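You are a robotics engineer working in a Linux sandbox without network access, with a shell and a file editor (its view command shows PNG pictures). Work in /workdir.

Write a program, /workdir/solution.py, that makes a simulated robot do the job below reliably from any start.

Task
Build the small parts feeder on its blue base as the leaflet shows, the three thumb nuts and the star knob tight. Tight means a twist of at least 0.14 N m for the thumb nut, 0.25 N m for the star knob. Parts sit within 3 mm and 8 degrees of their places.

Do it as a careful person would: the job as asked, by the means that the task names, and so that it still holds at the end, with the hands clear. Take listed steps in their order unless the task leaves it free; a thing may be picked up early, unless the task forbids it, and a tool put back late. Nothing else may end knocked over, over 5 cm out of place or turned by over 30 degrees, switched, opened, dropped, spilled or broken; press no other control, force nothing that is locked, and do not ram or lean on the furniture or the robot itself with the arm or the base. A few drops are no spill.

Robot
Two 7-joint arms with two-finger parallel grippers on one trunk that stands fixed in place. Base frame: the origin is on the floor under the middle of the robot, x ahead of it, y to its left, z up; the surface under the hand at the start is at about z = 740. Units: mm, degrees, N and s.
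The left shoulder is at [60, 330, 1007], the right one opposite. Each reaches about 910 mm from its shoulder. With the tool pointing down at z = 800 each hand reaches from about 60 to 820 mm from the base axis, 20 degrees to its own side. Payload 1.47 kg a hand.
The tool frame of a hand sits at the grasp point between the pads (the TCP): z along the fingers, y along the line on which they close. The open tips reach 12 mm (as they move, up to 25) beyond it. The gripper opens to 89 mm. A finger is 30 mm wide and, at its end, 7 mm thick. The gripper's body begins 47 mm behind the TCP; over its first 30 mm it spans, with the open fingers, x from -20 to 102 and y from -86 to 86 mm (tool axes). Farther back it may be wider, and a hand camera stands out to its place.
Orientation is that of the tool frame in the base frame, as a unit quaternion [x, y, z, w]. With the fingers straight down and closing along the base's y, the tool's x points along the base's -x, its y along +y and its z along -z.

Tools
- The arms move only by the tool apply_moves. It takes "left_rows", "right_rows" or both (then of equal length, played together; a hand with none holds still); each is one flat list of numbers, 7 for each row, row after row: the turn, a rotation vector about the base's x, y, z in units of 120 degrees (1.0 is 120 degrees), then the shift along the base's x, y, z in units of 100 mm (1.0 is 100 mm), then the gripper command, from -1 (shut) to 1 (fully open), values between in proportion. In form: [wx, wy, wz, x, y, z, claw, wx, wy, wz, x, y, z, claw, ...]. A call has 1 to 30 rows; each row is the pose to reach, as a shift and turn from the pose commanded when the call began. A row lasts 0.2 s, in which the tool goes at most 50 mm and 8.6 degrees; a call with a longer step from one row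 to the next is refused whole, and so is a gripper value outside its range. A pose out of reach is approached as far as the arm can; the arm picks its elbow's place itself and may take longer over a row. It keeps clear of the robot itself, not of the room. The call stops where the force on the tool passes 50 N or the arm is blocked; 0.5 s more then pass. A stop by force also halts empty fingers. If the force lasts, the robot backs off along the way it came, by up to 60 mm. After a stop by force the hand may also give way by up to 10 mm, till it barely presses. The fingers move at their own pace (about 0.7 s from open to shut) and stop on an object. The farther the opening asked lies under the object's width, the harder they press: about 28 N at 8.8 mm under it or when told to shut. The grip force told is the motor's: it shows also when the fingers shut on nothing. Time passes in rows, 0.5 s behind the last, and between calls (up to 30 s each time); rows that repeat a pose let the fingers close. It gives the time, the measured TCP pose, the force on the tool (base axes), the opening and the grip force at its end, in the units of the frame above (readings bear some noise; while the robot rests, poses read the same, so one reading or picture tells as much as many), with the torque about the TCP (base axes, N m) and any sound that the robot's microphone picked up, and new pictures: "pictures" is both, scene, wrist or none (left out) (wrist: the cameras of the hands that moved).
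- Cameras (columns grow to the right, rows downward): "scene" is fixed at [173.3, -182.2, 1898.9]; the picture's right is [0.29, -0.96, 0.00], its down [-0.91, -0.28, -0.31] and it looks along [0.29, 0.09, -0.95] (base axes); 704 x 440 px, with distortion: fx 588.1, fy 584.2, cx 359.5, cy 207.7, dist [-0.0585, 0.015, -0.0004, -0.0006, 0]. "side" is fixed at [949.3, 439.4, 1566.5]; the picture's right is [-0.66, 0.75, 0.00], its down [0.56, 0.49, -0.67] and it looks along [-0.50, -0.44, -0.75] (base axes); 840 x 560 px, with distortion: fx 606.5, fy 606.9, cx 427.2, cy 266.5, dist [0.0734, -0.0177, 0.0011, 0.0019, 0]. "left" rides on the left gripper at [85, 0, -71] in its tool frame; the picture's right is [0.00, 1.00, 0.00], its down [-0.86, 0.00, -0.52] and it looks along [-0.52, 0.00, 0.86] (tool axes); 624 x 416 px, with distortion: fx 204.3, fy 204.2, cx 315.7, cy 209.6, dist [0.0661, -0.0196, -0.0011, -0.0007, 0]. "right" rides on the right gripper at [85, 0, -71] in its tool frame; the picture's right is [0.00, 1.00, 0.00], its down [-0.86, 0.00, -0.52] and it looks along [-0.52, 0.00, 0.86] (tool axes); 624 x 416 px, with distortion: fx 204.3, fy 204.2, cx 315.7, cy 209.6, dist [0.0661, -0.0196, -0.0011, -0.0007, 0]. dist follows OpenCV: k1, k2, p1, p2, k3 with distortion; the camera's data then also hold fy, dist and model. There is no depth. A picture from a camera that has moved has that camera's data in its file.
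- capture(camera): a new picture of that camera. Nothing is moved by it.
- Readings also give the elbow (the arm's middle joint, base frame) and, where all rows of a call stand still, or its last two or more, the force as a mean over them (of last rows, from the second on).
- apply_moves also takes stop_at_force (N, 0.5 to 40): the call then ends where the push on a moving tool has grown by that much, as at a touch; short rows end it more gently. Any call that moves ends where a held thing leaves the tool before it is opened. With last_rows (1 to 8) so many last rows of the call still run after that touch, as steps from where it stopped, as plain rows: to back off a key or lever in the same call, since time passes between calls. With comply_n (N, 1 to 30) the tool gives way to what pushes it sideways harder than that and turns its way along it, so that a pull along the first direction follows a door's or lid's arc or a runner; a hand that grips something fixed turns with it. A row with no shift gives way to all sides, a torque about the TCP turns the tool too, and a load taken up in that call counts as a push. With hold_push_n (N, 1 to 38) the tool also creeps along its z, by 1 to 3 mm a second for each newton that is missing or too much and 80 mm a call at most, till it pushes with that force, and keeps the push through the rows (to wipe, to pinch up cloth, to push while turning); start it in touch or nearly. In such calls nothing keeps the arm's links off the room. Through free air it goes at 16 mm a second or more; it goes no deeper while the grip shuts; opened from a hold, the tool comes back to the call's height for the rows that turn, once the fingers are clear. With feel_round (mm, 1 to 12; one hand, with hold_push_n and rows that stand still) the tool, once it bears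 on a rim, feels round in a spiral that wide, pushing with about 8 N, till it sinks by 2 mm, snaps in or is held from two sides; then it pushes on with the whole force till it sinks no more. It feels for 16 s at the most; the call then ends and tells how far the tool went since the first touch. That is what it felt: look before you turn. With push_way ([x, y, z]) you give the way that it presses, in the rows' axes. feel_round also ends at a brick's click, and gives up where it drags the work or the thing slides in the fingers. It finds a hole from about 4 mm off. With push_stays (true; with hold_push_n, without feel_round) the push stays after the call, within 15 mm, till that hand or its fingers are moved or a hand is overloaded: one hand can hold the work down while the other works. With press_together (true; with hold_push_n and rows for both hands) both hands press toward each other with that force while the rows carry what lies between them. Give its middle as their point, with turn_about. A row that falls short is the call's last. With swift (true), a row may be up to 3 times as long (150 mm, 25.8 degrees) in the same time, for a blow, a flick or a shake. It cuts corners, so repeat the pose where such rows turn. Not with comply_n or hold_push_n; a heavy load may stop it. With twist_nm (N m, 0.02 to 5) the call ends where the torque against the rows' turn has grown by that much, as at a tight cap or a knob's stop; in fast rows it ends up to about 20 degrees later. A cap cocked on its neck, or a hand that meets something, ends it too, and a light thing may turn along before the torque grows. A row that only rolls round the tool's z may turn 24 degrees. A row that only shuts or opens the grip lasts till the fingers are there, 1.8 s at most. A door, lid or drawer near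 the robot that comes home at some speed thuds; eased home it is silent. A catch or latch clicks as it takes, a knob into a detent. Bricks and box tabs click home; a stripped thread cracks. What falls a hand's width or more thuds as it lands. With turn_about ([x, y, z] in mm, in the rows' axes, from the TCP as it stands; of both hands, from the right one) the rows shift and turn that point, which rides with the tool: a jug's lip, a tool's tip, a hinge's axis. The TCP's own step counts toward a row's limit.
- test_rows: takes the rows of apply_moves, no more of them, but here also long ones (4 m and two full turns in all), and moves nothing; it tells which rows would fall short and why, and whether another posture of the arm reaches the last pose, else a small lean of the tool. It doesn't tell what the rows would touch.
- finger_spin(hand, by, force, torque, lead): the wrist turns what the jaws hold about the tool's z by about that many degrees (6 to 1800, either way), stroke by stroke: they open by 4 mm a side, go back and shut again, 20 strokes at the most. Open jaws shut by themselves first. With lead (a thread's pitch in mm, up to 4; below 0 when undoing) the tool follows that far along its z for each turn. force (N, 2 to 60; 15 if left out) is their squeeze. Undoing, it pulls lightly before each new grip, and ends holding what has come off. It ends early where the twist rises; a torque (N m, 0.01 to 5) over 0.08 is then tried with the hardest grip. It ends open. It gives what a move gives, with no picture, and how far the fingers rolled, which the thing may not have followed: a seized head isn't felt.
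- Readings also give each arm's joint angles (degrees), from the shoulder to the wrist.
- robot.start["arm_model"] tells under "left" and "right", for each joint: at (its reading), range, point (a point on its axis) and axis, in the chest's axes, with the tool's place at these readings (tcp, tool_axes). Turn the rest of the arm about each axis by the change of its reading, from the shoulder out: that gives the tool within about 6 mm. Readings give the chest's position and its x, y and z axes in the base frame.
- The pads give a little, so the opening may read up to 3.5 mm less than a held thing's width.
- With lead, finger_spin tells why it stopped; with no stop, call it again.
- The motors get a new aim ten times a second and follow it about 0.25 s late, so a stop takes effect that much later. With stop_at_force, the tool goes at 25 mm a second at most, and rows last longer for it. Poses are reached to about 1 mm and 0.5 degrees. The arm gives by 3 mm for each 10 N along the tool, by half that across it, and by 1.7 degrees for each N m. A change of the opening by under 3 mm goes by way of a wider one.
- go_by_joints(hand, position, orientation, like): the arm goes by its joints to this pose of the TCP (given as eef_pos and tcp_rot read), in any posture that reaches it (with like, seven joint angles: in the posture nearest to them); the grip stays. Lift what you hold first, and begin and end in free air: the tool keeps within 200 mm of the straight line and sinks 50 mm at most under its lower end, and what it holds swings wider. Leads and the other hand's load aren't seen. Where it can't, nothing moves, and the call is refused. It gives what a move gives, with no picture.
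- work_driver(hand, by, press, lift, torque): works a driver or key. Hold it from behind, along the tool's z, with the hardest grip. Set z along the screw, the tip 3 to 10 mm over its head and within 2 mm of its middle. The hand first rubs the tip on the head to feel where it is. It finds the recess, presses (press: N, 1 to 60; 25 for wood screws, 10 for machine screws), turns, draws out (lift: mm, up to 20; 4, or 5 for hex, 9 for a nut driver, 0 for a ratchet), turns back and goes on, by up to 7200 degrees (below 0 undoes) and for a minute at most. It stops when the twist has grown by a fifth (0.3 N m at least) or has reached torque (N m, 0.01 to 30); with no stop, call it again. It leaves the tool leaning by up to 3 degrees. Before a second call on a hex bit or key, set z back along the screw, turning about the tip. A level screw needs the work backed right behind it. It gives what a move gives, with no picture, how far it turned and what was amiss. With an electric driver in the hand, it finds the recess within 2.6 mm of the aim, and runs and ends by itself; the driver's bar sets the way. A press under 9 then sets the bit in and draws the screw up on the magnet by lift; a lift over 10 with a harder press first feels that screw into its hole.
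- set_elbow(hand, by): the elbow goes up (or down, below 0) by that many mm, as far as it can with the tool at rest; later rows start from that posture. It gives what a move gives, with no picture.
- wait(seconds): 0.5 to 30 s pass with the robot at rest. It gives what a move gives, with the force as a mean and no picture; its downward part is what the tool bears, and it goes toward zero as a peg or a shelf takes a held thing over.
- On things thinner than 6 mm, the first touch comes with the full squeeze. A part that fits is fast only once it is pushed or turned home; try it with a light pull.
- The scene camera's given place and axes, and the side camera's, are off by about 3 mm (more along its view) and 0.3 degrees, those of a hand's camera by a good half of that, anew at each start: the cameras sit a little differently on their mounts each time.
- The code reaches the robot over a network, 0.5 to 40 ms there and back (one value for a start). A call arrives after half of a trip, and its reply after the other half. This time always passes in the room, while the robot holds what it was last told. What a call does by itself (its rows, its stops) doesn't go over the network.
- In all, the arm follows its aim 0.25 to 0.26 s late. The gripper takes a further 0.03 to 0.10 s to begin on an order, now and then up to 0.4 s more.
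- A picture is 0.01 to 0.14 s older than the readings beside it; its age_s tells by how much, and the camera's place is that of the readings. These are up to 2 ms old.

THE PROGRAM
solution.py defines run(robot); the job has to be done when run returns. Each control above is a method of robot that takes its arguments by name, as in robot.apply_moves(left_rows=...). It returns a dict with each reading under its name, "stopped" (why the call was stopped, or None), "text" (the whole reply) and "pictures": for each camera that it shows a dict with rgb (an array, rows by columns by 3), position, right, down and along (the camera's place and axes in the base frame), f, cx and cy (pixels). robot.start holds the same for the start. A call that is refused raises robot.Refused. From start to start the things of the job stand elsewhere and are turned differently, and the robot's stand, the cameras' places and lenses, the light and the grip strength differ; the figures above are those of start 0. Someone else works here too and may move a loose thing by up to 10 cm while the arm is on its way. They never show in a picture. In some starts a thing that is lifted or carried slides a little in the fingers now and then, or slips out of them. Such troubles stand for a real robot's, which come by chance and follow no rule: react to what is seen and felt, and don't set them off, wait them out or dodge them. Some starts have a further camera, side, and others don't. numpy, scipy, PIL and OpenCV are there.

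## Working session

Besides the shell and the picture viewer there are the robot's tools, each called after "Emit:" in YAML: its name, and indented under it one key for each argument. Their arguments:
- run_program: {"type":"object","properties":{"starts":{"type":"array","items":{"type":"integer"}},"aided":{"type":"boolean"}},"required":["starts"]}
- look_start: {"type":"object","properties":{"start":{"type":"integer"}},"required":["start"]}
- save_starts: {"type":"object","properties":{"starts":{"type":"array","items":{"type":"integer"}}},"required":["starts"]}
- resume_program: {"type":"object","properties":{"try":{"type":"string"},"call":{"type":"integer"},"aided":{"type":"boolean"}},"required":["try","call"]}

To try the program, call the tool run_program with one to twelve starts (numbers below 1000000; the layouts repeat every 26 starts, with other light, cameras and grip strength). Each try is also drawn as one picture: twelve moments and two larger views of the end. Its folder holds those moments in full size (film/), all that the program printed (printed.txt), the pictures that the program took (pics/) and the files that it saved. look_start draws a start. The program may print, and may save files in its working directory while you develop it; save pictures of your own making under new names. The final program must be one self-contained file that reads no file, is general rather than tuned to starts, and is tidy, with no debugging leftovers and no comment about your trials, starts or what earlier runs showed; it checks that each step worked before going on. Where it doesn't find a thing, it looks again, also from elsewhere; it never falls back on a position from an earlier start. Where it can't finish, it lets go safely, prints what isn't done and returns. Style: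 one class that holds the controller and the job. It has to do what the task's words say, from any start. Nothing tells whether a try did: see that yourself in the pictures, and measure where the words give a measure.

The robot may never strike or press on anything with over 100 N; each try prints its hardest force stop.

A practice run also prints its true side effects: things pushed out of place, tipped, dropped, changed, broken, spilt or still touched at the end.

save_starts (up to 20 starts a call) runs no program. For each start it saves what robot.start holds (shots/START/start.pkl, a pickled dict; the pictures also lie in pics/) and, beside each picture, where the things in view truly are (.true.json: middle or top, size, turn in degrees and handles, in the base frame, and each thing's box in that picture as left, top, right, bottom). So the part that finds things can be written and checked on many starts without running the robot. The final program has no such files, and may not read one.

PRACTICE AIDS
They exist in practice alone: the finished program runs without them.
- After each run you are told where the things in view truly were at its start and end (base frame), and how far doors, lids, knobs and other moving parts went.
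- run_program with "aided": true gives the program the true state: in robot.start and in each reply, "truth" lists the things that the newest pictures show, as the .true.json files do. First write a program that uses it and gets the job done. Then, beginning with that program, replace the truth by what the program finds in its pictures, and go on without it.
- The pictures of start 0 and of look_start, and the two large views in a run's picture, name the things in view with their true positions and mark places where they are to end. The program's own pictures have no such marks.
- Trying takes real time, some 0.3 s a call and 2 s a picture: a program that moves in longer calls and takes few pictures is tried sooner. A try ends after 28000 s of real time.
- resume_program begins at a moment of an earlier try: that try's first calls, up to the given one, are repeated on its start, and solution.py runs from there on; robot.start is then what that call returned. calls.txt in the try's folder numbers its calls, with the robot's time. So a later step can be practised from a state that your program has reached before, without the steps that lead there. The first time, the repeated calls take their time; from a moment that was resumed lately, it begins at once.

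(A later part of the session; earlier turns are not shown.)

```bash
cd /workdir; ls -la; wc -l src/*; free -m; nproc
```

```text
total 26372
drwxr-xr-x  9 agent agent     4096 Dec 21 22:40 .
drwxr-xr-x 22 root  root      4096 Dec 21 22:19 ..
-rw-r--r--  1 agent agent     2074 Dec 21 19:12 boot.py
-rw-r--r--  1 agent agent 13163209 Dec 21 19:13 boot0.pkl
-rw-r--r--  1 agent agent 13491625 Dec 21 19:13 boot1.pkl
-rw-r--r--  1 agent agent      406 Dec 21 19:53 build.py
-rw-r--r--  1 agent agent     1775 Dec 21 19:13 caltest.py
-rw-r--r--  1 agent agent     2229 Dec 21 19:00 collect_main.py
-rw-r--r--  1 agent agent     1122 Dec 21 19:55 dbg1.py
-rw-r--r--  1 agent agent     4413 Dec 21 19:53 dev_tail.py
-rw-r--r--  1 agent agent      401 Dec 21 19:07 ds.py
-rw-r--r--  1 agent agent     2391 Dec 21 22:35 ev.py
-rw-r--r--  1 agent agent     7756 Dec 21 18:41 fit0.py
-rw-r--r--  1 agent agent     2446 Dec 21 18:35 fit1.py
-rw-r--r--  1 agent agent     3634 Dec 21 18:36 fit2.pkl
-rw-r--r--  1 agent agent      867 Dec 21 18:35 fit2.py
-rw-r--r--  1 agent agent     1521 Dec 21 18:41 fit3.py
-rw-r--r--  1 agent agent     1691 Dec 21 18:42 fit4.pkl
-rw-r--r--  1 agent agent      767 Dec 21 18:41 fit4.py
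-rw-r--r--  1 agent agent     5498 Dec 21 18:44 fit5.pkl
-rw-r--r--  1 agent agent     1430 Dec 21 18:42 fit5.py
-rw-r--r--  1 agent agent     1612 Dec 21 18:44 fit6.py
-rw-r--r--  1 agent agent     1799 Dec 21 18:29 geo.py
-rw-r--r--  1 agent agent     1567 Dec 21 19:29 leaf.py
-rw-r--r--  1 agent agent     1427 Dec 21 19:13 learn.py
-rw-r--r--  1 agent agent    85164 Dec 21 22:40 lib.py
-rw-r--r--  1 agent agent     7495 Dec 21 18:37 lib0.py
-rw-r--r--  1 agent agent      540 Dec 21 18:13 mont.py
-rw-r--r--  1 agent agent     1140 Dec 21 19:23 ortho.py
drwxr-xr-x  2 agent agent     4096 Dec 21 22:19 pics
-rw-r--r--  1 agent agent     1976 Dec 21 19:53 plantest.py
drwxr-xr-x 27 agent agent     4096 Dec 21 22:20 runs
drwxr-xr-x 28 agent agent     4096 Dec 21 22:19 shots
-rw-r--r--  1 agent agent      549 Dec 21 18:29 show1.py
-rw-r--r--  1 agent agent    89579 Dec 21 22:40 solution.py
drwxr-xr-x  2 agent agent     4096 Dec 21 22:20 src
drwxr-xr-x  2 agent agent     4096 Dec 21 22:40 src_old1
drwxr-xr-x  3 agent agent     4096 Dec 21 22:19 start0
-rw-r--r--  1 agent agent      640 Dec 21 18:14 tr.py
drwxr-xr-x  2 agent agent     4096 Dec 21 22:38 v
-rw-r--r--  1 agent agent     2501 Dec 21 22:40 vdev.py
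  356 src/a_geometry.py
  134 src/b_arm.py
  165 src/c_camera.py
  281 src/d_search.py
  143 src/e_job.py
  167 src/m_motion.py
  154 src/n_look.py
   90 src/o_plan.py
  133 src/p_work.py
 1623 total
               total        used        free      shared  buff/cache   available
Mem:            3984         307        3602          13         292        3677
Swap:              0           0           0
2
```

```bash
cd /workdir; cat build.py dev_tail.py; cat src/a_geometry.py
```

```text
import sys,glob
src=''.join(open(f).read() for f in sorted(glob.glob('/workdir/src/*.py')))
if len(sys.argv)>1 and sys.argv[1]=='final': open('/workdir/solution.py','w').write(src)
else:
    open('/workdir/lib.py','w').write(src)
    open('/workdir/solution.py','w').write(src+'\n\n'+open('/workdir/dev_tail.py').read()+(open(sys.argv[1]).read() if len(sys.argv)>1 else ''))
print(src.count('\n'),'lines')
# ---- development recorder
import pickle, time, traceback, copy
np.set_printoptions(suppress=True, precision=2, linewidth=200)
LOG = []; TRACE = []; CUR = {}
def say(*a):
    b = CUR.get('b'); t = b.reading['t'] if b else 0
    TRACE.append(f"{t:7.1f} #{len(LOG)} " + ' '.join(str(x) for x in a))
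def flush():
    open('trace.txt', 'w').write('\n'.join(TRACE) + '\n'); pickle.dump(LOG, open('log.pkl', 'wb'))
def brief(T): return f"[{T[0,3]:.1f} {T[1,3]:.1f} {T[2,3]:.1f} y{bearing(T[:,0]):.1f} t{lean(T):.1f}]"
def state(b):
    return dict(things=[{k: v for k, v in vars(t).items() if k != 'model'} for t in b.things], mounts=dict(b.mounts), tints=dict(b.tints), hand=b.hand,
                held=next((i for i, t in enumerate(b.things) if t is b.held), None), area=b.area, aim=dict(b.aim), claw=dict(b.claw), floor=b.floor,
                reading={k: v for k, v in b.reading.items() if k not in ('pictures', 'arm_model', 'truth')})
class Rec:
    def __init__(s, r): s.r = r; s.start = r.start; s.Refused = r.Refused; s.truth = {}
    def __getattr__(s, n):
        def f(**k):
            try: r = getattr(s.r, n)(**k)
            except s.Refused as e:
                say('REFUSED', n, e); raise
            e = dict(n=n, k=k, r={a: v for a, v in r.items() if a != 'pictures'})
            if n == 'capture':
                p = dict(r['pictures'][k['camera']]); p['png'] = cv2.imencode('.png', p.pop('rgb'))[1]; e['pic'] = p; e['state'] = state(CUR['b'])
                s.last = r.get('truth') or []
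            LOG.append(e)
            opts = {a: v for a, v in k.items() if not a.endswith('_rows') and a not in ('position', 'orientation', 'like', 'hand', 'camera')}
            if n != 'capture' and (r.get('stopped') or n == 'finger_spin' or 'hold_push_n' in k or 'stop_at_force' in k or 'sound' in str(r.get('text')).lower() or 'twist_nm' in k):
                h = CUR['b'].hand
                extra = [l for l in r['text'].split('\n') if not l.startswith(('left_', 'right_', 't:', 'chest'))]
                say('  ', n, opts, 'pos', r[h + '_eef_pos'], 'F', r[h + '_wrist_force'], 'M', r[h + '_ft_torque'], 'o', r[h + '_opening'], '|', ' '.join(extra)[:400])
            return r
        return f
def vs_truth(t):
    L = [x for x in getattr(CUR['b'].robot, 'last', []) if x['name'].endswith(t.name)]
    if not L: return ''
    c = apply(t.pose, t.model.centre); x = min(L, key=lambda x: norm(c - x['centre']))
    return f"truth d{(c - x['centre']).round(1)} y{x['yaw']} t{x['tilt']}"
def hook(name, after):
    f = getattr(FeederBuilder, name, None)
    if f is None: return
    def g(self, *a, **k):
        c = time.process_time(); r = f(self, *a, **k); m = after(self, r, *a)
        if m is not None: say(name, m, f'({time.process_time() - c:.1f}s)')
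        return r
    setattr(FeederBuilder, name, g)
def mv(m): return 'None' if not m else f"{m.hand} c{m.cost:.1f} w{m.grip.width} take{brief(m.take.tool)} o{m.take.opening:.0f} leave{brief(m.leave.tool)} o{m.leave.opening:.0f} goal{brief(m.goal)}"
hook('spot', lambda b, r, n, *a: n + ' ' + '; '.join(f'q{t.quality:.2f}{brief(t.pose)}' for t in r))
hook('calibrate', lambda b, r, *a: f"{len(r)} views base{brief(b.base.pose)} " + ' '.join(f'{c}{difference(m, np.eye(4)).round(2)}' for c, m in b.mounts.items()))
hook('inspect', lambda b, r, t, *a: f'{t.name} {b.hand} {len(r)}v q{t.quality:.2f}{brief(t.pose)} {vs_truth(t)}')
hook('plan_fit', lambda b, r, t, *a: f'{t.name} {mv(r)}')
hook('plan_rest', lambda b, r, t, *a: f'{t.name} {mv(r)}')
hook('pick', lambda b, r, t, *a: f"{t.name} {r} o{b.opening():.1f} F{b.reading[b.hand + '_wrist_force']} M{b.reading[b.hand + '_ft_torque']}")
hook('check_grasp', lambda b, r, *a: f'{r} o{b.opening():.1f}')
hook('travel', lambda b, r, g: None if r else 'FAILED ' + brief(g))
hook('settle', lambda b, r, g, tol, p=(0, 0, 0): f"{difference(b.tool() @ pose(*p), g @ pose(*p))}" if tol < 0.5 else None)
hook('let_go', lambda b, r, *a: '')
hook('verify', lambda b, r, t, g, *a: f"{t.name} {r} off{difference(t.pose, g)} base{brief(b.base.pose)} {vs_truth(t)}")
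def fitted(b, r, n, *a):
    flush(); return f'=== {n} done'
hook('fit', fitted)
def run(robot):
    b = CUR['b'] = FeederBuilder(Rec(robot))
    try: b.build()
    except Exception: say(traceback.format_exc()); print(traceback.format_exc()[-300:])
    say('END'); flush(); print('t', b.reading['t'], 'cpu', round(time.process_time()))
"""Builds the small parts feeder with two arms.

Every part is a small solid model whose pose is found by matching its edges and colours in
several pictures. Grasps and paths are checked against those models, parts that lie wrongly
are stood up on a free spot first, and every step is looked at before the next one begins.
Units are mm, degrees and N; poses are 4 x 4 matrices in the base frame.
"""
import functools
import itertools
from types import SimpleNamespace as Record

import cv2
import numpy as np
from scipy.spatial import cKDTree
from scipy.spatial.transform import Rotation

# ---------------------------------------------------------------- poses and solids


def turn(axis, degrees):
    """Rotation matrices about x, y or z (0, 1, 2) for one angle or many."""
    angle = np.radians(degrees)
    i, j = (axis + 1) % 3, (axis + 2) % 3
    matrix = np.zeros(np.shape(angle) + (3, 3))
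    matrix[..., axis, axis] = 1
    matrix[..., i, i] = matrix[..., j, j] = np.cos(angle)
    matrix[..., j, i] = np.sin(angle)
    matrix[..., i, j] = -np.sin(angle)
    return matrix


def frame(rotation, position):
    result = np.eye(4)
    result[:3, :3], result[:3, 3] = rotation, position
    return result


def pose(x=0, y=0, z=0, yaw=0, pitch=0, roll=0):
    return frame(turn(2, yaw) @ turn(1, pitch) @ turn(0, roll), (x, y, z))


def inverse(a):
    return frame(a[:3, :3].T, -a[:3, 3] @ a[:3, :3])


def apply(a, points):
    return np.asarray(points, float) @ a[:3, :3].T + a[:3, 3]


def shifted(a, shift):
    return frame(a[:3, :3], a[:3, 3] + shift)


def raised(a, height):
    return shifted(a, (0, 0, height))


def twist(vector):
    """The pose given by a shift (mm) and a rotation vector (degrees)."""
    return frame(cv2.Rodrigues(np.radians(np.asarray(vector[3:], float)))[0], vector[:3])


def difference(a, b):
    """The shift and the rotation vector, in base axes, that take pose b to pose a."""
    spin = Rotation.from_matrix(a[:3, :3] @ b[:3, :3].T).as_rotvec(degrees=True)
    return np.r_[a[:3, 3] - b[:3, 3], spin]


def dot(a, b):
    return np.einsum("...i,...i", a, b)


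def norm(vectors):
    return np.sqrt(dot(vectors, vectors))


def unit(vectors):
    return vectors / (norm(vectors)[..., None] + 1e-12)


def wrap(degrees):
    return (degrees + 180) % 360 - 180


def bearing(vector):
    return np.degrees(np.arctan2(vector[1], vector[0]))


def angle_between(a, b):
    return np.degrees(np.arccos(np.clip(dot(unit(a), unit(b)), -1, 1)))


def lean(a):
    """How far the pose's z is from pointing up."""
    return np.degrees(np.arccos(np.clip(a[2, 2], -1, 1)))


def swing(a, b):
    """The shortest rotation that takes direction a to direction b."""
    return Rotation.align_vectors([b], [a])[0].as_matrix()


def solid(kind, size, material, place, drawn):
    return Record(kind=kind, size=np.array(size, float), material=material, place=place, back=inverse(place),
                  reach=norm(size if kind == "box" else size[1:3]) + 1, drawn=drawn)


def moved(solids, place):
    return [solid(s.kind, s.size, s.material, place @ s.place, s.drawn) for s in solids]


def box(x, y, z, material, place=pose(), drawn=True):
    """A box with the given spans; a single number stands for a span about zero."""
    spans = np.array([(-s, s) if np.isscalar(s) else sorted(s) for s in (x, y, z)], float)
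    return solid("box", np.diff(spans)[:, 0] / 2, material, place @ pose(*spans.mean(1)), drawn)


def ring(inner, outer, z, material, place=pose(), top=None, drawn=True):
    """A tube about z, or a cone if its outer radius at the top differs."""
    size = (inner, outer, (z[1] - z[0]) / 2, top or outer)
    return solid("ring", size, material, place @ pose(z=np.mean(z)), drawn)


def rectangle(x, y, z, place=pose()):
    return apply(place, [(-x, -y, z), (x, -y, z), (x, y, z), (-x, y, z), (-x, -y, z)])


def polygon(radius, z, corners=0, place=pose()):
    """A closed line round z: a regular polygon, or a circle if no corner count is given."""
    angle = np.linspace(0, 2 * np.pi, (corners or int(12 + radius)) + 1)
    return apply(place, np.c_[radius * np.sin(angle), radius * np.cos(angle), z + 0 * angle])


def distance(solids, points):
    """Signed distance from each point to the nearest of the solids."""
    nearest, points = np.full(len(points), np.inf), np.transpose(points)
    for s in solids:
        p = s.back[:3, :3] @ points + s.back[:3, 3:]
        if s.kind == "box":
            over = np.abs(p) - s.size[:, None]
        else:
            inner, outer, half, top = s.size
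            r = np.sqrt(p[0] ** 2 + p[1] ** 2)
            wall = r - outer - (top - outer) * np.clip(p[2] / half / 2 + 0.5, 0, 1)
            over = np.array([np.maximum(wall, inner - r) if inner else wall, np.abs(p[2]) - half])
        nearest = np.minimum(nearest, np.sqrt((np.maximum(over, 0) ** 2).sum(0)) + np.minimum(over.max(0), 0))
    return nearest


def near_line(solids, points, eye):
    """Those of the solids that come close to the lines from the points to an eye."""
    if len(solids) == 0 or len(points) == 0:
        return []
    middle = points.mean(0)
    centres = np.array([s.place[:3, 3] for s in solids]) - middle
    share = np.clip(centres @ (eye - middle) / norm(eye - middle) ** 2, 0, 1)
    room = norm(centres - np.outer(share, eye - middle)) - (1 - 0.8 * share) * norm(points - middle).max()
    return [s for s, left in zip(solids, room) if left < s.reach]


def hidden(solids, points, eye, shrink=0.25):
    """Which points the solids hide from the eye."""
    result, rays = np.zeros(len(points), bool), (points - eye).T + 1e-7
    for s in near_line(solids, points, eye):
        start, way = apply(s.back, eye)[:, None], s.back[:3, :3] @ rays
        if s.kind == "box":
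            middle, half = -start / way, (s.size[:, None] - shrink) / np.abs(way)
            result |= np.maximum((middle - half).max(0), 0) < np.minimum((middle + half).min(0), 1)
        else:
            inner, outer, half, top = s.size
            middle, half = -start[2] / way[2], (half - shrink) / np.abs(way[2])
            enter, leave = np.maximum(middle - half, 0), np.minimum(middle + half, 1)
            a, b, c = way[0] ** 2 + way[1] ** 2, start[:2, 0] @ way[:2], (start[:2] ** 2).sum()
            near, first, last = ((a * t + 2 * b) * t + c for t in (np.minimum(np.maximum(-b / a, enter), leave), enter, leave))
            result |= ((enter < leave) & (near < (min(outer, top) - shrink) ** 2)
                       & (np.maximum(first, last) > (inner + shrink) ** 2 * (inner > 0)))
    return result


def outline(s):
    """The edges of a solid as lines of points."""
    if s.kind == "ring":
        inner, outer, half, top = s.size
        circles = [(outer, -half), (top, half)] + [(inner, -half), (inner, half)] * int(inner > 0)
        return [polygon(r, z, place=s.place) for r, z in circles]
    x, y, z = s.size
    uprights = [apply(s.place, [(i, j, -z), (i, j, z)]) for i in (-x, x) for j in (-y, y)]
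    return [rectangle(x, y, -z, s.place), rectangle(x, y, z, s.place)] + uprights


def middles(low, high, step):
    """Evenly spread values between two bounds, about a step apart, and their true spacing."""
    count = max(1, round((high - low) / step))
    return low + (np.arange(count) + 0.5) * (high - low) / count, (high - low) / count


def skin(s, step):
    """Rows of point, outward normal and area that cover a solid's surface."""
    rows = []
    if s.kind == "box":
        for k, side in itertools.product(range(3), (-1, 1)):
            i, j = (k + 1) % 3, (k + 2) % 3
            (us, du), (vs, dv) = (middles(-s.size[n], s.size[n], step) for n in (i, j))
            face = np.zeros((len(us) * len(vs), 7))
            face[:, [i, j]] = list(itertools.product(us, vs))
            face[:, k], face[:, 3 + k], face[:, 6] = side * s.size[k], side, du * dv
            rows.append(face)
    else:
        inner, outer, half, top = s.size
        profile = np.array([(inner, -half), (outer, -half), (top, half), (inner, half), (inner, -half)])
        for a, b in zip(profile[:4 if inner else 3], profile[1:]):
            along = unit(b - a)
            lengths, width = middles(0, norm(b - a), step)
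            for r, z in a + lengths[:, None] * along:
                angle, arc = middles(0, 2 * np.pi, min(step / r, 1))
                c, n, one = np.cos(angle), np.sin(angle), np.ones(len(angle))
                rows.append(np.c_[r * c, r * n, z * one, along[1] * c, along[1] * n,
                                  -along[0] * one, r * arc * width * one])
    rows = np.vstack(rows)
    return np.c_[apply(s.place, rows[:, :3]), rows[:, 3:6] @ s.place[:3, :3].T, rows[:, 6]]


def edge_rows(line, step, normal=(0, 0, 0), sideways=(0, 0, 0)):
    """Rows of point, direction and length along a line, and two vectors that tell when it is a silhouette."""
    rows = []
    for a, b in zip(line[:-1], line[1:]):
        lengths, length = middles(0, norm(b - a), step)
        rows += [(*(a + unit(b - a) * t), *unit(b - a), length, *normal, *sideways) for t in lengths]
    return rows


def flank_rows(s, step):
    """Edge rows for the lines along a ring's outer wall, any of which may become its silhouette."""
    _, outer, half, top = s.size
    rows, count = [], int(12 + outer)
    for yaw in np.arange(count) * 360 / count:
        place = s.place @ pose(yaw=yaw)
        normal = place[:3, :3] @ (1, 0, (outer - top) / (2 * half))
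        rows += edge_rows(apply(place, [(outer, 0, -half), (top, 0, half)]), step, normal,
                          place[:3, 1] * np.tan(np.pi / count))
    return rows


def shape(solids, lines=(), step=2.5, period=360, mark=None):
    """A model: its solids, points on its edges and on its surface, the angle about z after which
    it looks the same (None for fixtures, which face the robot), and the material by which it is spotted."""
    drawn = [s for s in solids if s.drawn]
    edges = [row for line in [*lines, *(line for s in drawn for line in outline(s))] for row in edge_rows(line, step)]
    edges = np.array(edges + [row for s in drawn if s.kind == "ring" for row in flank_rows(s, step)])
    edges = edges[distance(solids, edges[:, :3]) > -0.3]
    skins = [skin(s, step * 1.3) for s in solids]
    material = np.concatenate([[MATERIALS.index(s.material)] * len(rows) for s, rows in zip(solids, skins)])
    surface = np.c_[np.vstack(skins), material]
    surface = surface[distance(solids, surface[:, :3] + 0.3 * surface[:, 3:6]) > 0]
    corners = np.vstack([line for s in solids for line in outline(s)])
    centre = (corners.min(0) + corners.max(0)) / 2
    cloud = np.vstack([surface[:, :3], edges[norm(edges[:, 7:10]) == 0, :3], corners])
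    return Record(solids=solids, edges=edges, surface=surface, cloud=cloud, corners=corners, centre=centre,
                  radius=norm(corners - centre).max(), period=period, mark=mark, aspects=None)


def unhidden(model, rows, eye, blockers, place):
    """The rows of a model whose points an eye (in the model's frame) sees past the model and the blockers."""
    rows = rows[~hidden(model.solids, rows[:, :3], eye)]
    return rows[~hidden(blockers, apply(place, rows[:, :3]), apply(place, eye))]


def seen_edges(model, eye, blockers=(), place=pose()):
    edges, way = model.edges, eye - model.edges[:, :3]
    return unhidden(model, edges[np.abs(dot(way, edges[:, 7:10])) <= np.abs(dot(way, edges[:, 10:]))], eye, blockers, place)


def seen_surface(model, eye, blockers=(), place=pose()):
    surface = model.surface
    return unhidden(model, surface[dot(eye - surface[:, :3], surface[:, 3:6]) > 0], eye, blockers, place)


# ---------------------------------------------------------------- the parts

# Each material's mean colour features, the lower triangle of their spread, and its share of a picture.
COLOURS = {
    "teal": (-0.55, -0.78, 0.29, 0.26, 0.16, 0.18, -0.02, -0.023, 0.025, 5),
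    "yellow": (-0.17, 0.12, -0.75, 0.24, 0.04, 0.05, 0, -0.17, 0.15, 0.5),
    "black": (-1.25, -0.5, 0.16, 0.36, 0.12, 0.11, -0.01, -0.045, 0.04, 2),
    "copper": (-0.88, 0.43, -0.56, 0.2, 0, 0.1, 0.05, -0.16, 0.07, 0.5),
    "steel": (-0.13, -0.2, 0.16, 0.34, 0.125, 0.065, -0.012, -0.032, 0.027, 4),
    "olive": (-0.4, -0.16, -0.34, 0.29, 0.1, 0.04, -0.01, -0.013, 0.06, 0.5),
    "brass": (-0.22, 0.09, -0.31, 0.25, 0.02, 0.055, 0.035, -0.06, 0.055, 0.5),
    "pale": (-0.12, -0.125, 0.105, 0.22, 0.06, 0.032, 0, -0.011, 0.016, 12),
    "white": (0.28, -0.04, 0.11, 0.15, 0.015, 0.018, 0, -0.005, 0.016, 1),
    "paper": (0.15, -0.045, 0.105, 0.2, 0.04, 0.02, 0, -0.005, 0.017, 3),
    "green": (-0.46, -1.0, -0.27, 0.26, 0.08, 0.28, 0.02, 0.07, 0.045, 0.5),
    "blue": (-0.6, -0.88, 0.53, 0.27, 0.05, 0.28, 0, -0.08, 0.045, 0.5),
    "table": (-0.06, -0.025, 0, 0.22, 0.06, 0.022, 0, -0.003, 0.016, 40),
}
MATERIALS = list(COLOURS)
THIRDS = [pose(yaw=a) for a in (0, 120, 240)]
POCKETS = [third @ pose(y=54.3) for third in THIRDS]
STUD = pose(x=6.3)
PINS = {"track wiper": 180, "air jet": 235, "light gate": 305}
PIN_RADIUS = 94.5
LUGS = [pose(yaw=a) @ pose(x=PIN_RADIUS) for a in PINS.values()]
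LEAVES = pose(x=-2.5, z=35, pitch=19.6)
SHAPES = {
    "feeder base": shape(
        [ring(0, 86.4, (8, 22.3), "teal"), ring(0, 78.2, (22.3, 34), "teal"),
         box(20, (-93, -85), (8, 21.6), "yellow"), ring(0, 70, (0, 8), "black", drawn=False)],
        [rectangle(24, 20, 34)] + [rectangle(17.8, 12.8, 34, p) for p in POCKETS], step=5),
    "magnet coil": shape(
        [box(22, 18, (0, 11.8), "black"), box(17.2, 13.5, (11.8, 51.4), "copper"),
         box(19.2, 16, (51.4, 53), "black"), box(13.3, 10, (53, 66), "black")], step=3.5, period=180, mark="copper"),
    "spring pack": shape(
        [box(16.5, 11, (0, 17), "steel"), box((-3.5, 16.2), 11, (56.3, 70.3), "steel"),
         ring(0, 2.8, (70.3, 89), "steel", STUD), box((2, 3.6), 10.2, 25, "olive", LEAVES),
         box((-3.6, -2), 10.2, 25, "olive", LEAVES)], step=3.5, mark="olive"),
    "drive plate": shape(
        [ring(0, 71.8, (0, 6.4), "steel"), ring(0, 20.2, (6.4, 32), "steel"),
         ring(0, 12, (32, 36.5), "steel", drawn=False), ring(0, 4.7, (36.5, 75), "steel")],
        [polygon(14, 36.5, 6)] + [polygon(3.3, 6.4, place=p @ STUD) for p in POCKETS], step=5, period=120),
    "thumb nut": shape(
        [ring(3.1, 9.4, (3.3, 14.7), "brass"), ring(3.1, 5.7, (0, 3.3), "brass")], step=1.8, period=0, mark="brass"),
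    "drive cover": shape([ring(79.2, 82.2, (0, 87.8), "pale")], step=6, period=0),
    "feeder bowl": shape(
        [ring(78.2, 81.7, (0, 44), "steel", drawn=False), ring(13.5, 78.2, (0, 3.7), "steel", drawn=False),
         box((79, 113), (6, 25.8), (35.1, 43.5), "steel")]
        + [box((-14, 9.5), 9.2, (19.4, 22), "steel", lug) for lug in LUGS]
        + [box(4.6, 4.6, (22, 36.5), "steel", lug) for lug in LUGS]
        + [box((66, 78), 14, (0, 4 + (a - 50) / 11), "steel", pose(yaw=a), drawn=False) for a in range(60, 380, 20)],
        [polygon(78.2, 44), polygon(81.7, 44), polygon(81.7, 0), polygon(14.4, 3.7, 6)], step=5),
    "centre cone": shape(
        [ring(0, 27.1, (0, 9.5), "white"), ring(5.4, 27.1, (9.5, 18), "white", top=14.5)], step=3, period=0, mark="white"),
    "clamp washer": shape([ring(5.7, 13.9, (0, 3), "steel")], step=2, period=0),
    "star knob": shape(
        [ring(0, 9.6, (0, 17.3), "black"), ring(0, 15.5, (17.3, 29), "black", drawn=False)]
        + [ring(0, 6.8, (17.3, 29), "black", pose(yaw=a) @ pose(x=14)) for a in range(0, 360, 60)], period=60, mark="black"),
    "track wiper": shape(
        [box(9, 9, (0, 34), "green"), box((9, 27), 7, (26.3, 29), "steel"),
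         box((25.4, 27), 7, (10, 26.3), "steel")], [rectangle(5.2, 5.2, 0)], mark="green"),
    "air jet": shape(
        [box(9, 9, (0, 34), "blue"), ring(0, 1.5, (0, 14.5), "copper", pose(9, 0, 28.1, pitch=90)),
         ring(0, 1.5, (0, 8.5), "copper", pose(23, -0.4, 28.1, yaw=-75, pitch=137))], [rectangle(5.2, 5.2, 0)], mark="blue"),
    "light gate": shape(
        [box(9, 9, (0, 34), "yellow"), box((9, 34.2), 4.4, (26.2, 33), "yellow"),
         box((30.6, 34.2), 4.4, (15.3, 26.2), "yellow")], [rectangle(5.2, 5.2, 0)], mark="yellow"),
    "holders": shape(
        [box(40, (-40, 390), (0, 8), "pale"), box((74, 296.5), (-30, 45), (0, 8), "pale"),
         ring(0, 8, (8, 16), "pale", drawn=False), ring(0, 4.5, (16, 20), "pale", drawn=False)]
        + [box(x, y, (8, 13.5), "pale", pose(y=middle), drawn=False) for middle in (228, 290.5, 353)
           for x, y in (((-16.5, -12.5), 21.5), ((12.5, 16.5), 21.5), (12.5, (-21.5, -17.5)), (12.5, (17.5, 21.5)))]
        + [ring(0, 2.4, (8, 13), "pale", pose(y=y), drawn=False) for y in (56, 108, 160)]
        + [box(3.6, 3.6, (8, 15), "pale", pose(x=x), drawn=False) for x in (114, 184, 254)],
        step=6, period=None),
    "leaflet": shape(
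        [box((0, 2), 211, (0, 301), "paper", pose(z=6, pitch=30)), box((3, 170), 211, (0, 5), "paper", drawn=False)],
        step=12, period=None),
}
```

```bash
cd /workdir; cat src/b_arm.py src/c_camera.py
```

```text
# ---------------------------------------------------------------- the arms

TABLE = 740
HANDS = ("left", "right")
SIDE = {"left": -1, "right": 1}
OTHER = {"left": "right", "right": "left"}
SHOULDER = {hand: np.array([60, -330 * side, 1007]) for hand, side in SIDE.items()}
LIMITS = np.array([(-175, 175), (-116, 118), (-175, 175), (-3, 181), (-175, 175), (-95, 178), (-175, 175)])
UPPER_ARM, FOREARM, WRIST = np.array([(52.5, 0, 293), (-77.5, 0, 342.5), (-76, 0, 246.8)])
DOWN = pose(pitch=180)
HAND_CAMERA = pose(85, 0, -71, pitch=-31.14) @ pose(yaw=90)
OPEN = 89
PAD = 16
BACK_OFF = 18
PARK = {hand: pose(250, -520 * side, 1050, yaw=180 - 45 * side) @ DOWN for hand, side in SIDE.items()}


def tip_depth(opening):
    """How far the fingertips reach beyond the TCP."""
    return np.sqrt(55 ** 2 - (opening / 2 - 8.7) ** 2) - 29.7


@functools.lru_cache
def gripper(opening):
    """The boxes of the hand in its tool frame: pairs for the fingers, then the body, the wrist and the camera."""
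    tip, half = tip_depth(opening), opening / 2
    parts = [(PAD, (half, half + 7), (tip - 42, tip)), (8, (half, half + 12), (tip - 42, tip - 16)),
             (14, (half, half + 33), (tip - 68, tip - 42)), (22, (0, 58 + 0.31 * opening), (-90, -47))]
    return ([box(x, side * np.array(y), z, "black") for x, y, z in parts for side in (-1, 1)]
            + [box(28, 55, (-110, -75), "white"), box(38, 53, (-160, -110), "white"),
               box(44, 44, (-290, -160), "white"), box((68, 104), 22, (-105, -57), "black"),
               box((30, 88), 15, (-138, -92), "black")])


HAND_CORNERS = np.vstack([line for s in gripper(45)[4:] for line in outline(s)])


def finger_room(opening, points):
    """The least distance of the hand from points in its tool frame, up to 10 mm."""
    x, y, z = np.abs(points[:, 0]), np.abs(points[:, 1]), points[:, 2]
    points = points[(y < opening / 2 + 20) & (x < 26) & (z < 35) | (y < 95) & (x < 114) & (z < -10) & ((x < 32) | (z < -47))]
    centres, halves = (np.array(part)[..., None] for part in zip(*((s.place[:3, 3], s.size) for s in gripper(opening))))
    over = np.abs(points.T - centres) - halves
    return (np.sqrt((np.maximum(over, 0) ** 2).sum(1)) + np.minimum(over.max(1), 0)).min(initial=10)


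def lowest_corner(tool):
    """The height of the hand's lowest point behind the fingers."""
    return (HAND_CORNERS @ tool[2, :3]).min() + tool[2, 3]


def lowest_tip(tool, width):
    """The height of the fingers' lowest point as they close on a width."""
    return tool[2, 3] + tool[2, 2] * tip_depth(width) - PAD * abs(tool[2, 0]) - (width / 2 + 12) * abs(tool[2, 1])


def skeleton(hand, joints):
    """The bends of the arm from the shoulder to the flange, and the pose of the tool."""
    q = np.asarray(joints) * ([SIDE[hand], 1] * 4)[:7]
    upper = turn(2, q[0]) @ turn(1, q[1]) @ turn(2, q[2])
    fore = upper @ turn(1, q[3])
    last = fore @ turn(2, q[4]) @ turn(1, q[5])
    links = [SHOULDER[hand], upper @ UPPER_ARM, fore @ FOREARM, last @ (WRIST * (1, 0, 0)), last @ (0, 0, 97)]
    bends = np.cumsum(links, 0)
    return bends, frame(last @ turn(2, q[6] + 180), bends[2] + last @ WRIST)


def postures(hand, tool):
    """Joint angles that give a tool pose: up to four for each angle of the last joint."""
    def angle(y, x):
        return np.degrees(np.arctan2(y, x))

    side = SIDE[hand]
    roll = np.tile(np.arange(-171.0, 172, 3), 2)
    branch = np.repeat([1, -1], len(roll) // 2)
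    last = tool[:3, :3] @ turn(2, -180 - side * roll)
    reach = tool[:3, 3] - last @ WRIST - SHOULDER[hand]
    way, axis = unit(reach), last[:, :, 1]
    along = (axis * way).sum(1)
    across = axis - way * along[:, None]
    upper, fore = norm(UPPER_ARM), norm(FOREARM)
    with np.errstate(invalid="ignore", divide="ignore"):
        bend = 22.91 + np.degrees(np.arccos((norm(reach) ** 2 - upper ** 2 - fore ** 2) / (2 * upper * fore)))
        span = UPPER_ARM + turn(1, bend) @ FOREARM
        slope = angle(span[:, 0], span[:, 2])
        cosine = -along / norm(across) / np.tan(np.radians(bend - slope))
        plane = unit(across) * cosine[:, None] + np.cross(way, unit(across)) * (branch * np.sqrt(1 - cosine ** 2))[:, None]
    a = np.stack([plane, np.cross(way, plane), way], 2) @ turn(1, -slope)
    b = (a @ turn(1, bend)).transpose(0, 2, 1) @ last
    q = np.c_[side * angle(a[:, 1, 2], a[:, 0, 2]), angle(norm(a[:, :2, 2]), a[:, 2, 2]),
              side * angle(a[:, 2, 1], -a[:, 2, 0]), bend, side * angle(-b[:, 0, 1], b[:, 1, 1]),
              angle(-b[:, 2, 0], b[:, 2, 2]), roll]
    q = np.vstack([q, wrap(q * (1, -1, 1, 1, 1, 1, 1) + (180, 0, 180, 0, 0, 0, 0))])
    return q[((q > LIMITS[:, 0] + 3) & (q < LIMITS[:, 1] - 3)).all(1)]


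def strain(joints):
    """How awkward postures are: elbow off the top, joints near their stops, a stretched arm or wrist."""
    q = np.asarray(joints).T
    room = np.minimum(joints - LIMITS[:, 0], LIMITS[:, 1] - joints)
    return ((q[2] / 50) ** 2 + (q[4] / 120) ** 2 + (np.maximum(25 - room, 0) ** 2).sum(-1) / 100
            + (np.maximum(25 - np.abs(q[5]), 0) / 12) ** 2 + (np.maximum(55 - q[3], 0) / 12) ** 2
            + (np.maximum(np.abs(q[0]) - 80, 0) / 15) ** 2)


def posture(hand, tool):
    """The most comfortable joint angles for a tool pose, or None if it is out of reach."""
    found = postures(hand, tool)
    if len(found) == 0 or strain(found).min() > 8:
        return None
    return found[strain(found).argmin()]


def arm_balls(bends):
    """Rows of centre and radius that cover the links of an arm."""
    return np.array([(*centre, radius) for a, b, radius in zip(bends, bends[1:], (90, 80, 58, 50))
                     for centre in np.linspace(a, b, int(norm(b - a) / 50) + 2)])


def hand_balls(opening):
    """Rows of centre and radius that cover the hand, in its tool frame."""
    tip, half = tip_depth(opening), opening / 2
    pairs = [(-8, half + 4, tip - 9, 13), (8, half + 4, tip - 9, 13), (0, half + 6, tip - 30, 20),
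             (0, half + 17, tip - 55, 25), (0, half / 2 + 35, -70, 32), (0, 22, -80, 38), (0, 18, -130, 48)]
    return np.array([(x, side * y, z, r) for x, y, z, r in pairs for side in (-1, 1)]
                    + [(86, 0, -80, 33), (58, 0, -115, 30)])


def between(a, b, share):
    """The pose a share of the way from a to b, along a straight line and the shortest turn."""
    step = difference(b, a) * share
    return frame(twist(step)[:3, :3] @ a[:3, :3], a[:3, 3] + step[:3])


# ---------------------------------------------------------------- pictures

FAINT_EDGE = 0.015
STORED = 8000
BINS = np.array([24, 48, 56])
FINE_COLOUR = np.array([3, 0.25, 0.15], np.float32)
COLOUR_SPAN = np.arcsinh(np.array([(-2.6, -1.8, -1.6), (0.9, 1.0, 1.0)], np.float32) / FINE_COLOUR)


def colour_votes():
    """For each material and colour bin, how much that colour speaks for it (1) or against it (-1).
    The bins are finest near the table's colour; bin 0 is for pixels that show the robot."""
    axes = [middles(low, high, (high - low) / count)[0] for low, high, count in zip(*COLOUR_SPAN, BINS)]
    colours = np.sinh(np.stack(np.meshgrid(*axes, indexing="ij"), -1).reshape(-1, 3)) * FINE_COLOUR
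    density = []
    for row in COLOURS.values():
        spread = np.zeros((3, 3))
        spread[np.tril_indices(3)] = row[3:9]
        misfit = norm((colours - row[:3]) @ np.linalg.inv(spread).T) ** 2
        density.append((1 + misfit / 5) ** -4 / np.linalg.det(spread))
    shares = np.array([row[9] for row in COLOURS.values()])
    anything = shares @ density / shares.sum() + 0.2
    votes = np.tanh(np.log(np.array(density) / anything) / 2)
    return np.c_[np.zeros(len(votes)), votes].astype(np.float32)


VOTES = colour_votes()


def project(view, points):
    """The columns, rows and depths at which a view shows points of the base frame."""
    x, y, z = np.moveaxis((points - view.pose[:3, 3]) @ (view.pose[:3, :3] @ view.lens.T), -1, 0)
    depth = np.maximum(z, 1)
    return x / depth, y / depth, depth


def sample(image, columns, rows, method=cv2.INTER_NEAREST):
    """An image's values at the pixels; zero outside it."""
    if columns.size == 0:
        return np.zeros(columns.shape + image.shape[2:], image.dtype)
    tables = (np.asarray(table, np.float32).reshape(-1, columns.shape[-1]) for table in (columns, rows))
    return cv2.remap(image, *tables, method).reshape(columns.shape + image.shape[2:])


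def bare_view(camera, picture):
    """A picture freed from its distortion, with its lens and place."""
    axes = Rotation.from_matrix(np.array([picture[key] for key in ("right", "down", "along")]).T).as_matrix()
    given, rgb = frame(axes, picture["position"]), picture["rgb"]
    lens = np.array([(picture["f"], 0, picture["cx"]), (0, picture.get("fy", picture["f"]), picture["cy"]), (0, 0, 1)])
    tables = cv2.initUndistortRectifyMap(lens, np.array(picture.get("dist", [0] * 5), float), None, lens, rgb.shape[1::-1], cv2.CV_32F)
    return Record(camera=camera, given=given, pose=given, lens=lens, focal=lens[0, 0],
                  rgb=cv2.remap(rgb, *tables, cv2.INTER_LANCZOS4, borderMode=cv2.BORDER_REPLICATE),
                  free=cv2.remap(np.ones(rgb.shape[:2], np.uint8), *tables, cv2.INTER_NEAREST))


def grid_over(area, step, height=0):
    return np.stack(np.meshgrid(*(np.arange(a, b + 0.1, step) for a, b in np.transpose(area)), [height]), -1)[:, :, 0]


def table_colour(view):
    """The colour of the table top as this camera shows it."""
    colours = sample(view.rgb, *project(view, grid_over([(280, -450), (750, 450)], 8, TABLE))[:2]).reshape(-1, 3).astype(float)
    colours = colours[colours[:, 1] > 50]
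    warmth = colours[:, 0] / (colours[:, 2] + 1)
    return np.median(colours[warmth > np.percentile(warmth, 55)], 0)


def uncovered(view, solids):
    """1 where none of the solids shows in the picture, else 0."""
    size = view.free.shape[::-1]
    grid = grid_over([(1.5, 1.5), size], 4, 1)
    far = apply(view.pose, unit(grid.reshape(-1, 3) @ np.linalg.inv(view.lens).T) * 2000)
    covered = hidden(solids, far, view.pose[:3, 3], shrink=-1).reshape(grid.shape[:2])
    return 1 - cv2.resize(covered.astype(np.uint8), size, interpolation=cv2.INTER_NEAREST)


def develop(view, table):
    """Replace a view's pixels by colour bins, gradients and an edge field, leaving out what the robot covers.
    Colours are brightness, redness and blueness against the table's, as logarithms."""
    view.free *= uncovered(view, view.covers)
    smooth = cv2.GaussianBlur(view.rgb.astype(np.float32), (0, 0), 0.6) / table.astype(np.float32)
    red, green, blue = cv2.split(np.log(smooth + np.float32(0.05)))
    bins = [np.clip((np.arcsinh(feature / fine) - low) / (high - low) * int(count), 0, int(count) - 1).astype(np.uint16)
            for feature, fine, low, high, count in zip((green, red - green, blue - green), FINE_COLOUR, *COLOUR_SPAN, BINS)]
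    view.bins = (1 + (bins[0] * int(BINS[1]) + bins[1]) * int(BINS[2]) + bins[2]) * view.free
    level = cv2.blur(sum(cv2.split(smooth)) / 3, (9, 9))[..., None] + 0.2
    dx, dy = (cv2.Sobel(smooth, -1, i, 1 - i, scale=1 / 8) / level for i in (1, 0))
    cosine, sine = (dot(dx, dx) - dot(dy, dy)) / 3, dot(dx, dy) * 2 / 3
    strength = np.sqrt(cv2.magnitude(cosine, sine)) + 1e-6
    crisp = (strength - cv2.blur(cv2.erode(strength, np.ones((5, 5))), (5, 5))).clip(0) ** 2
    gain = view.free * crisp / (crisp + FAINT_EDGE ** 2) / cv2.dilate(strength, np.ones((3, 3))) ** 2
    view.dx, view.dy, field = ((part * STORED).astype(np.int16) for part in (dx, dy, cv2.merge([cosine * gain, sine * gain])))
    view.fields, view.rgb = {0: field}, None
    return view


def edge_field(view, columns, rows, blur):
    """At pixels: edge strength times the cosine and sine of twice its direction, spread over about blur pixels."""
    sigma = 0 if blur < 0.85 else 2 ** round(np.log2(blur))
    shrink = max(sigma, 1)
    if sigma not in view.fields:
        field = cv2.GaussianBlur(view.fields[0].astype(np.float32), (0, 0), sigma)[::shrink, ::shrink] * (1 + sigma ** 2) ** 0.5
        view.fields[sigma] = (field / np.maximum(norm(field)[..., None] / (0.6 * STORED), 1)).astype(np.int16)
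    return sample(view.fields[sigma], columns / shrink, rows / shrink, cv2.INTER_LINEAR) * np.float32(1 / STORED)


def find_edges(view, points, directions, reach):
    """For points on a model's edges: the picture's normal there, the way along it to the
    nearest edge that runs alike, and how sure that is. Reach is in pixels."""
    pixels = np.array(project(view, points)[:2])
    tangent = unit((np.array(project(view, points + directions)[:2]) - pixels).T).T
    normal = np.array([-tangent[1], tangent[0]])
    offsets = np.linspace(-2 * reach - 1, 2 * reach + 1, 8 + 2 * round(2.5 * reach))
    probes = (pixels[..., None] + normal[..., None] * offsets).astype(np.float32)
    dx, dy = (sample(image, *probes, cv2.INTER_CUBIC if reach < 2 else cv2.INTER_LINEAR) for image in (view.dx, view.dy))
    across, along = (norm(dx * x + dy * y) for x, y in np.float32([normal, tangent])[..., None, None] / STORED)
    left, middle, right = across[:, :-2], across[:, 1:-1], across[:, 2:]
    peak = (middle >= left) & (middle > right)
    fine = offsets[1:-1] + (offsets[1] - offsets[0]) * peak * (right - left) / (2 * np.maximum(2 * middle - left - right, 1e-9))
    strength = np.maximum(middle - 2 * along[:, 1:-1], 0) * peak * sample(view.free, *probes)[:, 1:-1]
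    weight = strength / (strength + 3 * FAINT_EDGE) * np.exp(-0.5 * (fine / reach) ** 2)
    best = np.arange(len(points)), weight.argmax(1)
    return normal.T, fine[best], weight[best]


def refine(model, start, views, reaches, leeway, blockers=(), mounts=None, pivot=None):
    """Fit a model's pose to the edges in the views, searching so many mm from them round by round.
    Leeway is how far it is expected to lie from the start (mm and degrees in the axes of the
    pivot, by default its centre). Given the cameras' mounts, it corrects these as well."""
    cameras = sorted({view.camera for view in views}) if mounts else []
    prior = 1 / np.r_[leeway, [3, 3, 3, 0.3, 0.3, 0.3] * len(cameras)] ** 2
    pivot, total = pose(*model.centre) if pivot is None else pivot, np.zeros(len(prior))
    for round_, reach in enumerate(reaches):
        place = start @ pivot @ twist(total[:6]) @ inverse(pivot)
        if round_ % 3 == 0:
            shown = [seen_edges(model, apply(inverse(place), view.pose[:3, 3]), blockers, place) for view in views]
        normal_matrix, pull = np.diag(prior), -prior * total
        for view, edges in zip(views, shown):
            stride = 1 + len(edges) // 250 * int(reach > 1)
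            edges = edges[::stride]
            points = apply(place, edges[:, :3])
            local = apply(inverse(view.pose), points)
            depth = np.maximum(local[:, 2:], 20)
            scale = view.focal / depth.mean() if len(depth) else 1
            pixels = np.clip(reach * scale, 0.7, 6)
            normal, miss, weight = find_edges(view, points, edges[:, 3:6] @ place[:3, :3].T, pixels)
            slope = np.c_[normal, -dot(normal, local[:, :2]) / depth[:, 0]] * view.focal / depth
            own = slope @ view.pose[:3, :3].T @ (place @ pivot)[:3, :3]
            jacobian = np.zeros((len(points), len(prior)))
            jacobian[:, :6] = np.c_[own, np.radians(np.cross(apply(inverse(pivot), edges[:, :3]), own))]
            if cameras:
                first = 6 + 6 * cameras.index(view.camera)
                jacobian[:, first:first + 6] = -np.c_[slope, np.radians(np.cross(local, slope))]
            weight = weight * stride * np.minimum(edges[:, 6] * scale / 3, 1) / (1 + (2 * miss / pixels) ** 2)
            normal_matrix += jacobian.T @ (jacobian * weight[:, None])
            pull += jacobian.T @ (miss * weight)
        total += np.linalg.solve(normal_matrix, pull)
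        for view in views if cameras else ():
            first = 6 + 6 * cameras.index(view.camera)
            view.pose = view.given @ mounts[view.camera] @ twist(total[first:first + 6])
    for camera, change in zip(cameras, total[6:].reshape(-1, 6)):
        mounts[camera] = mounts[camera] @ twist(change)
    return start @ pivot @ twist(total[:6]) @ inverse(pivot)
```

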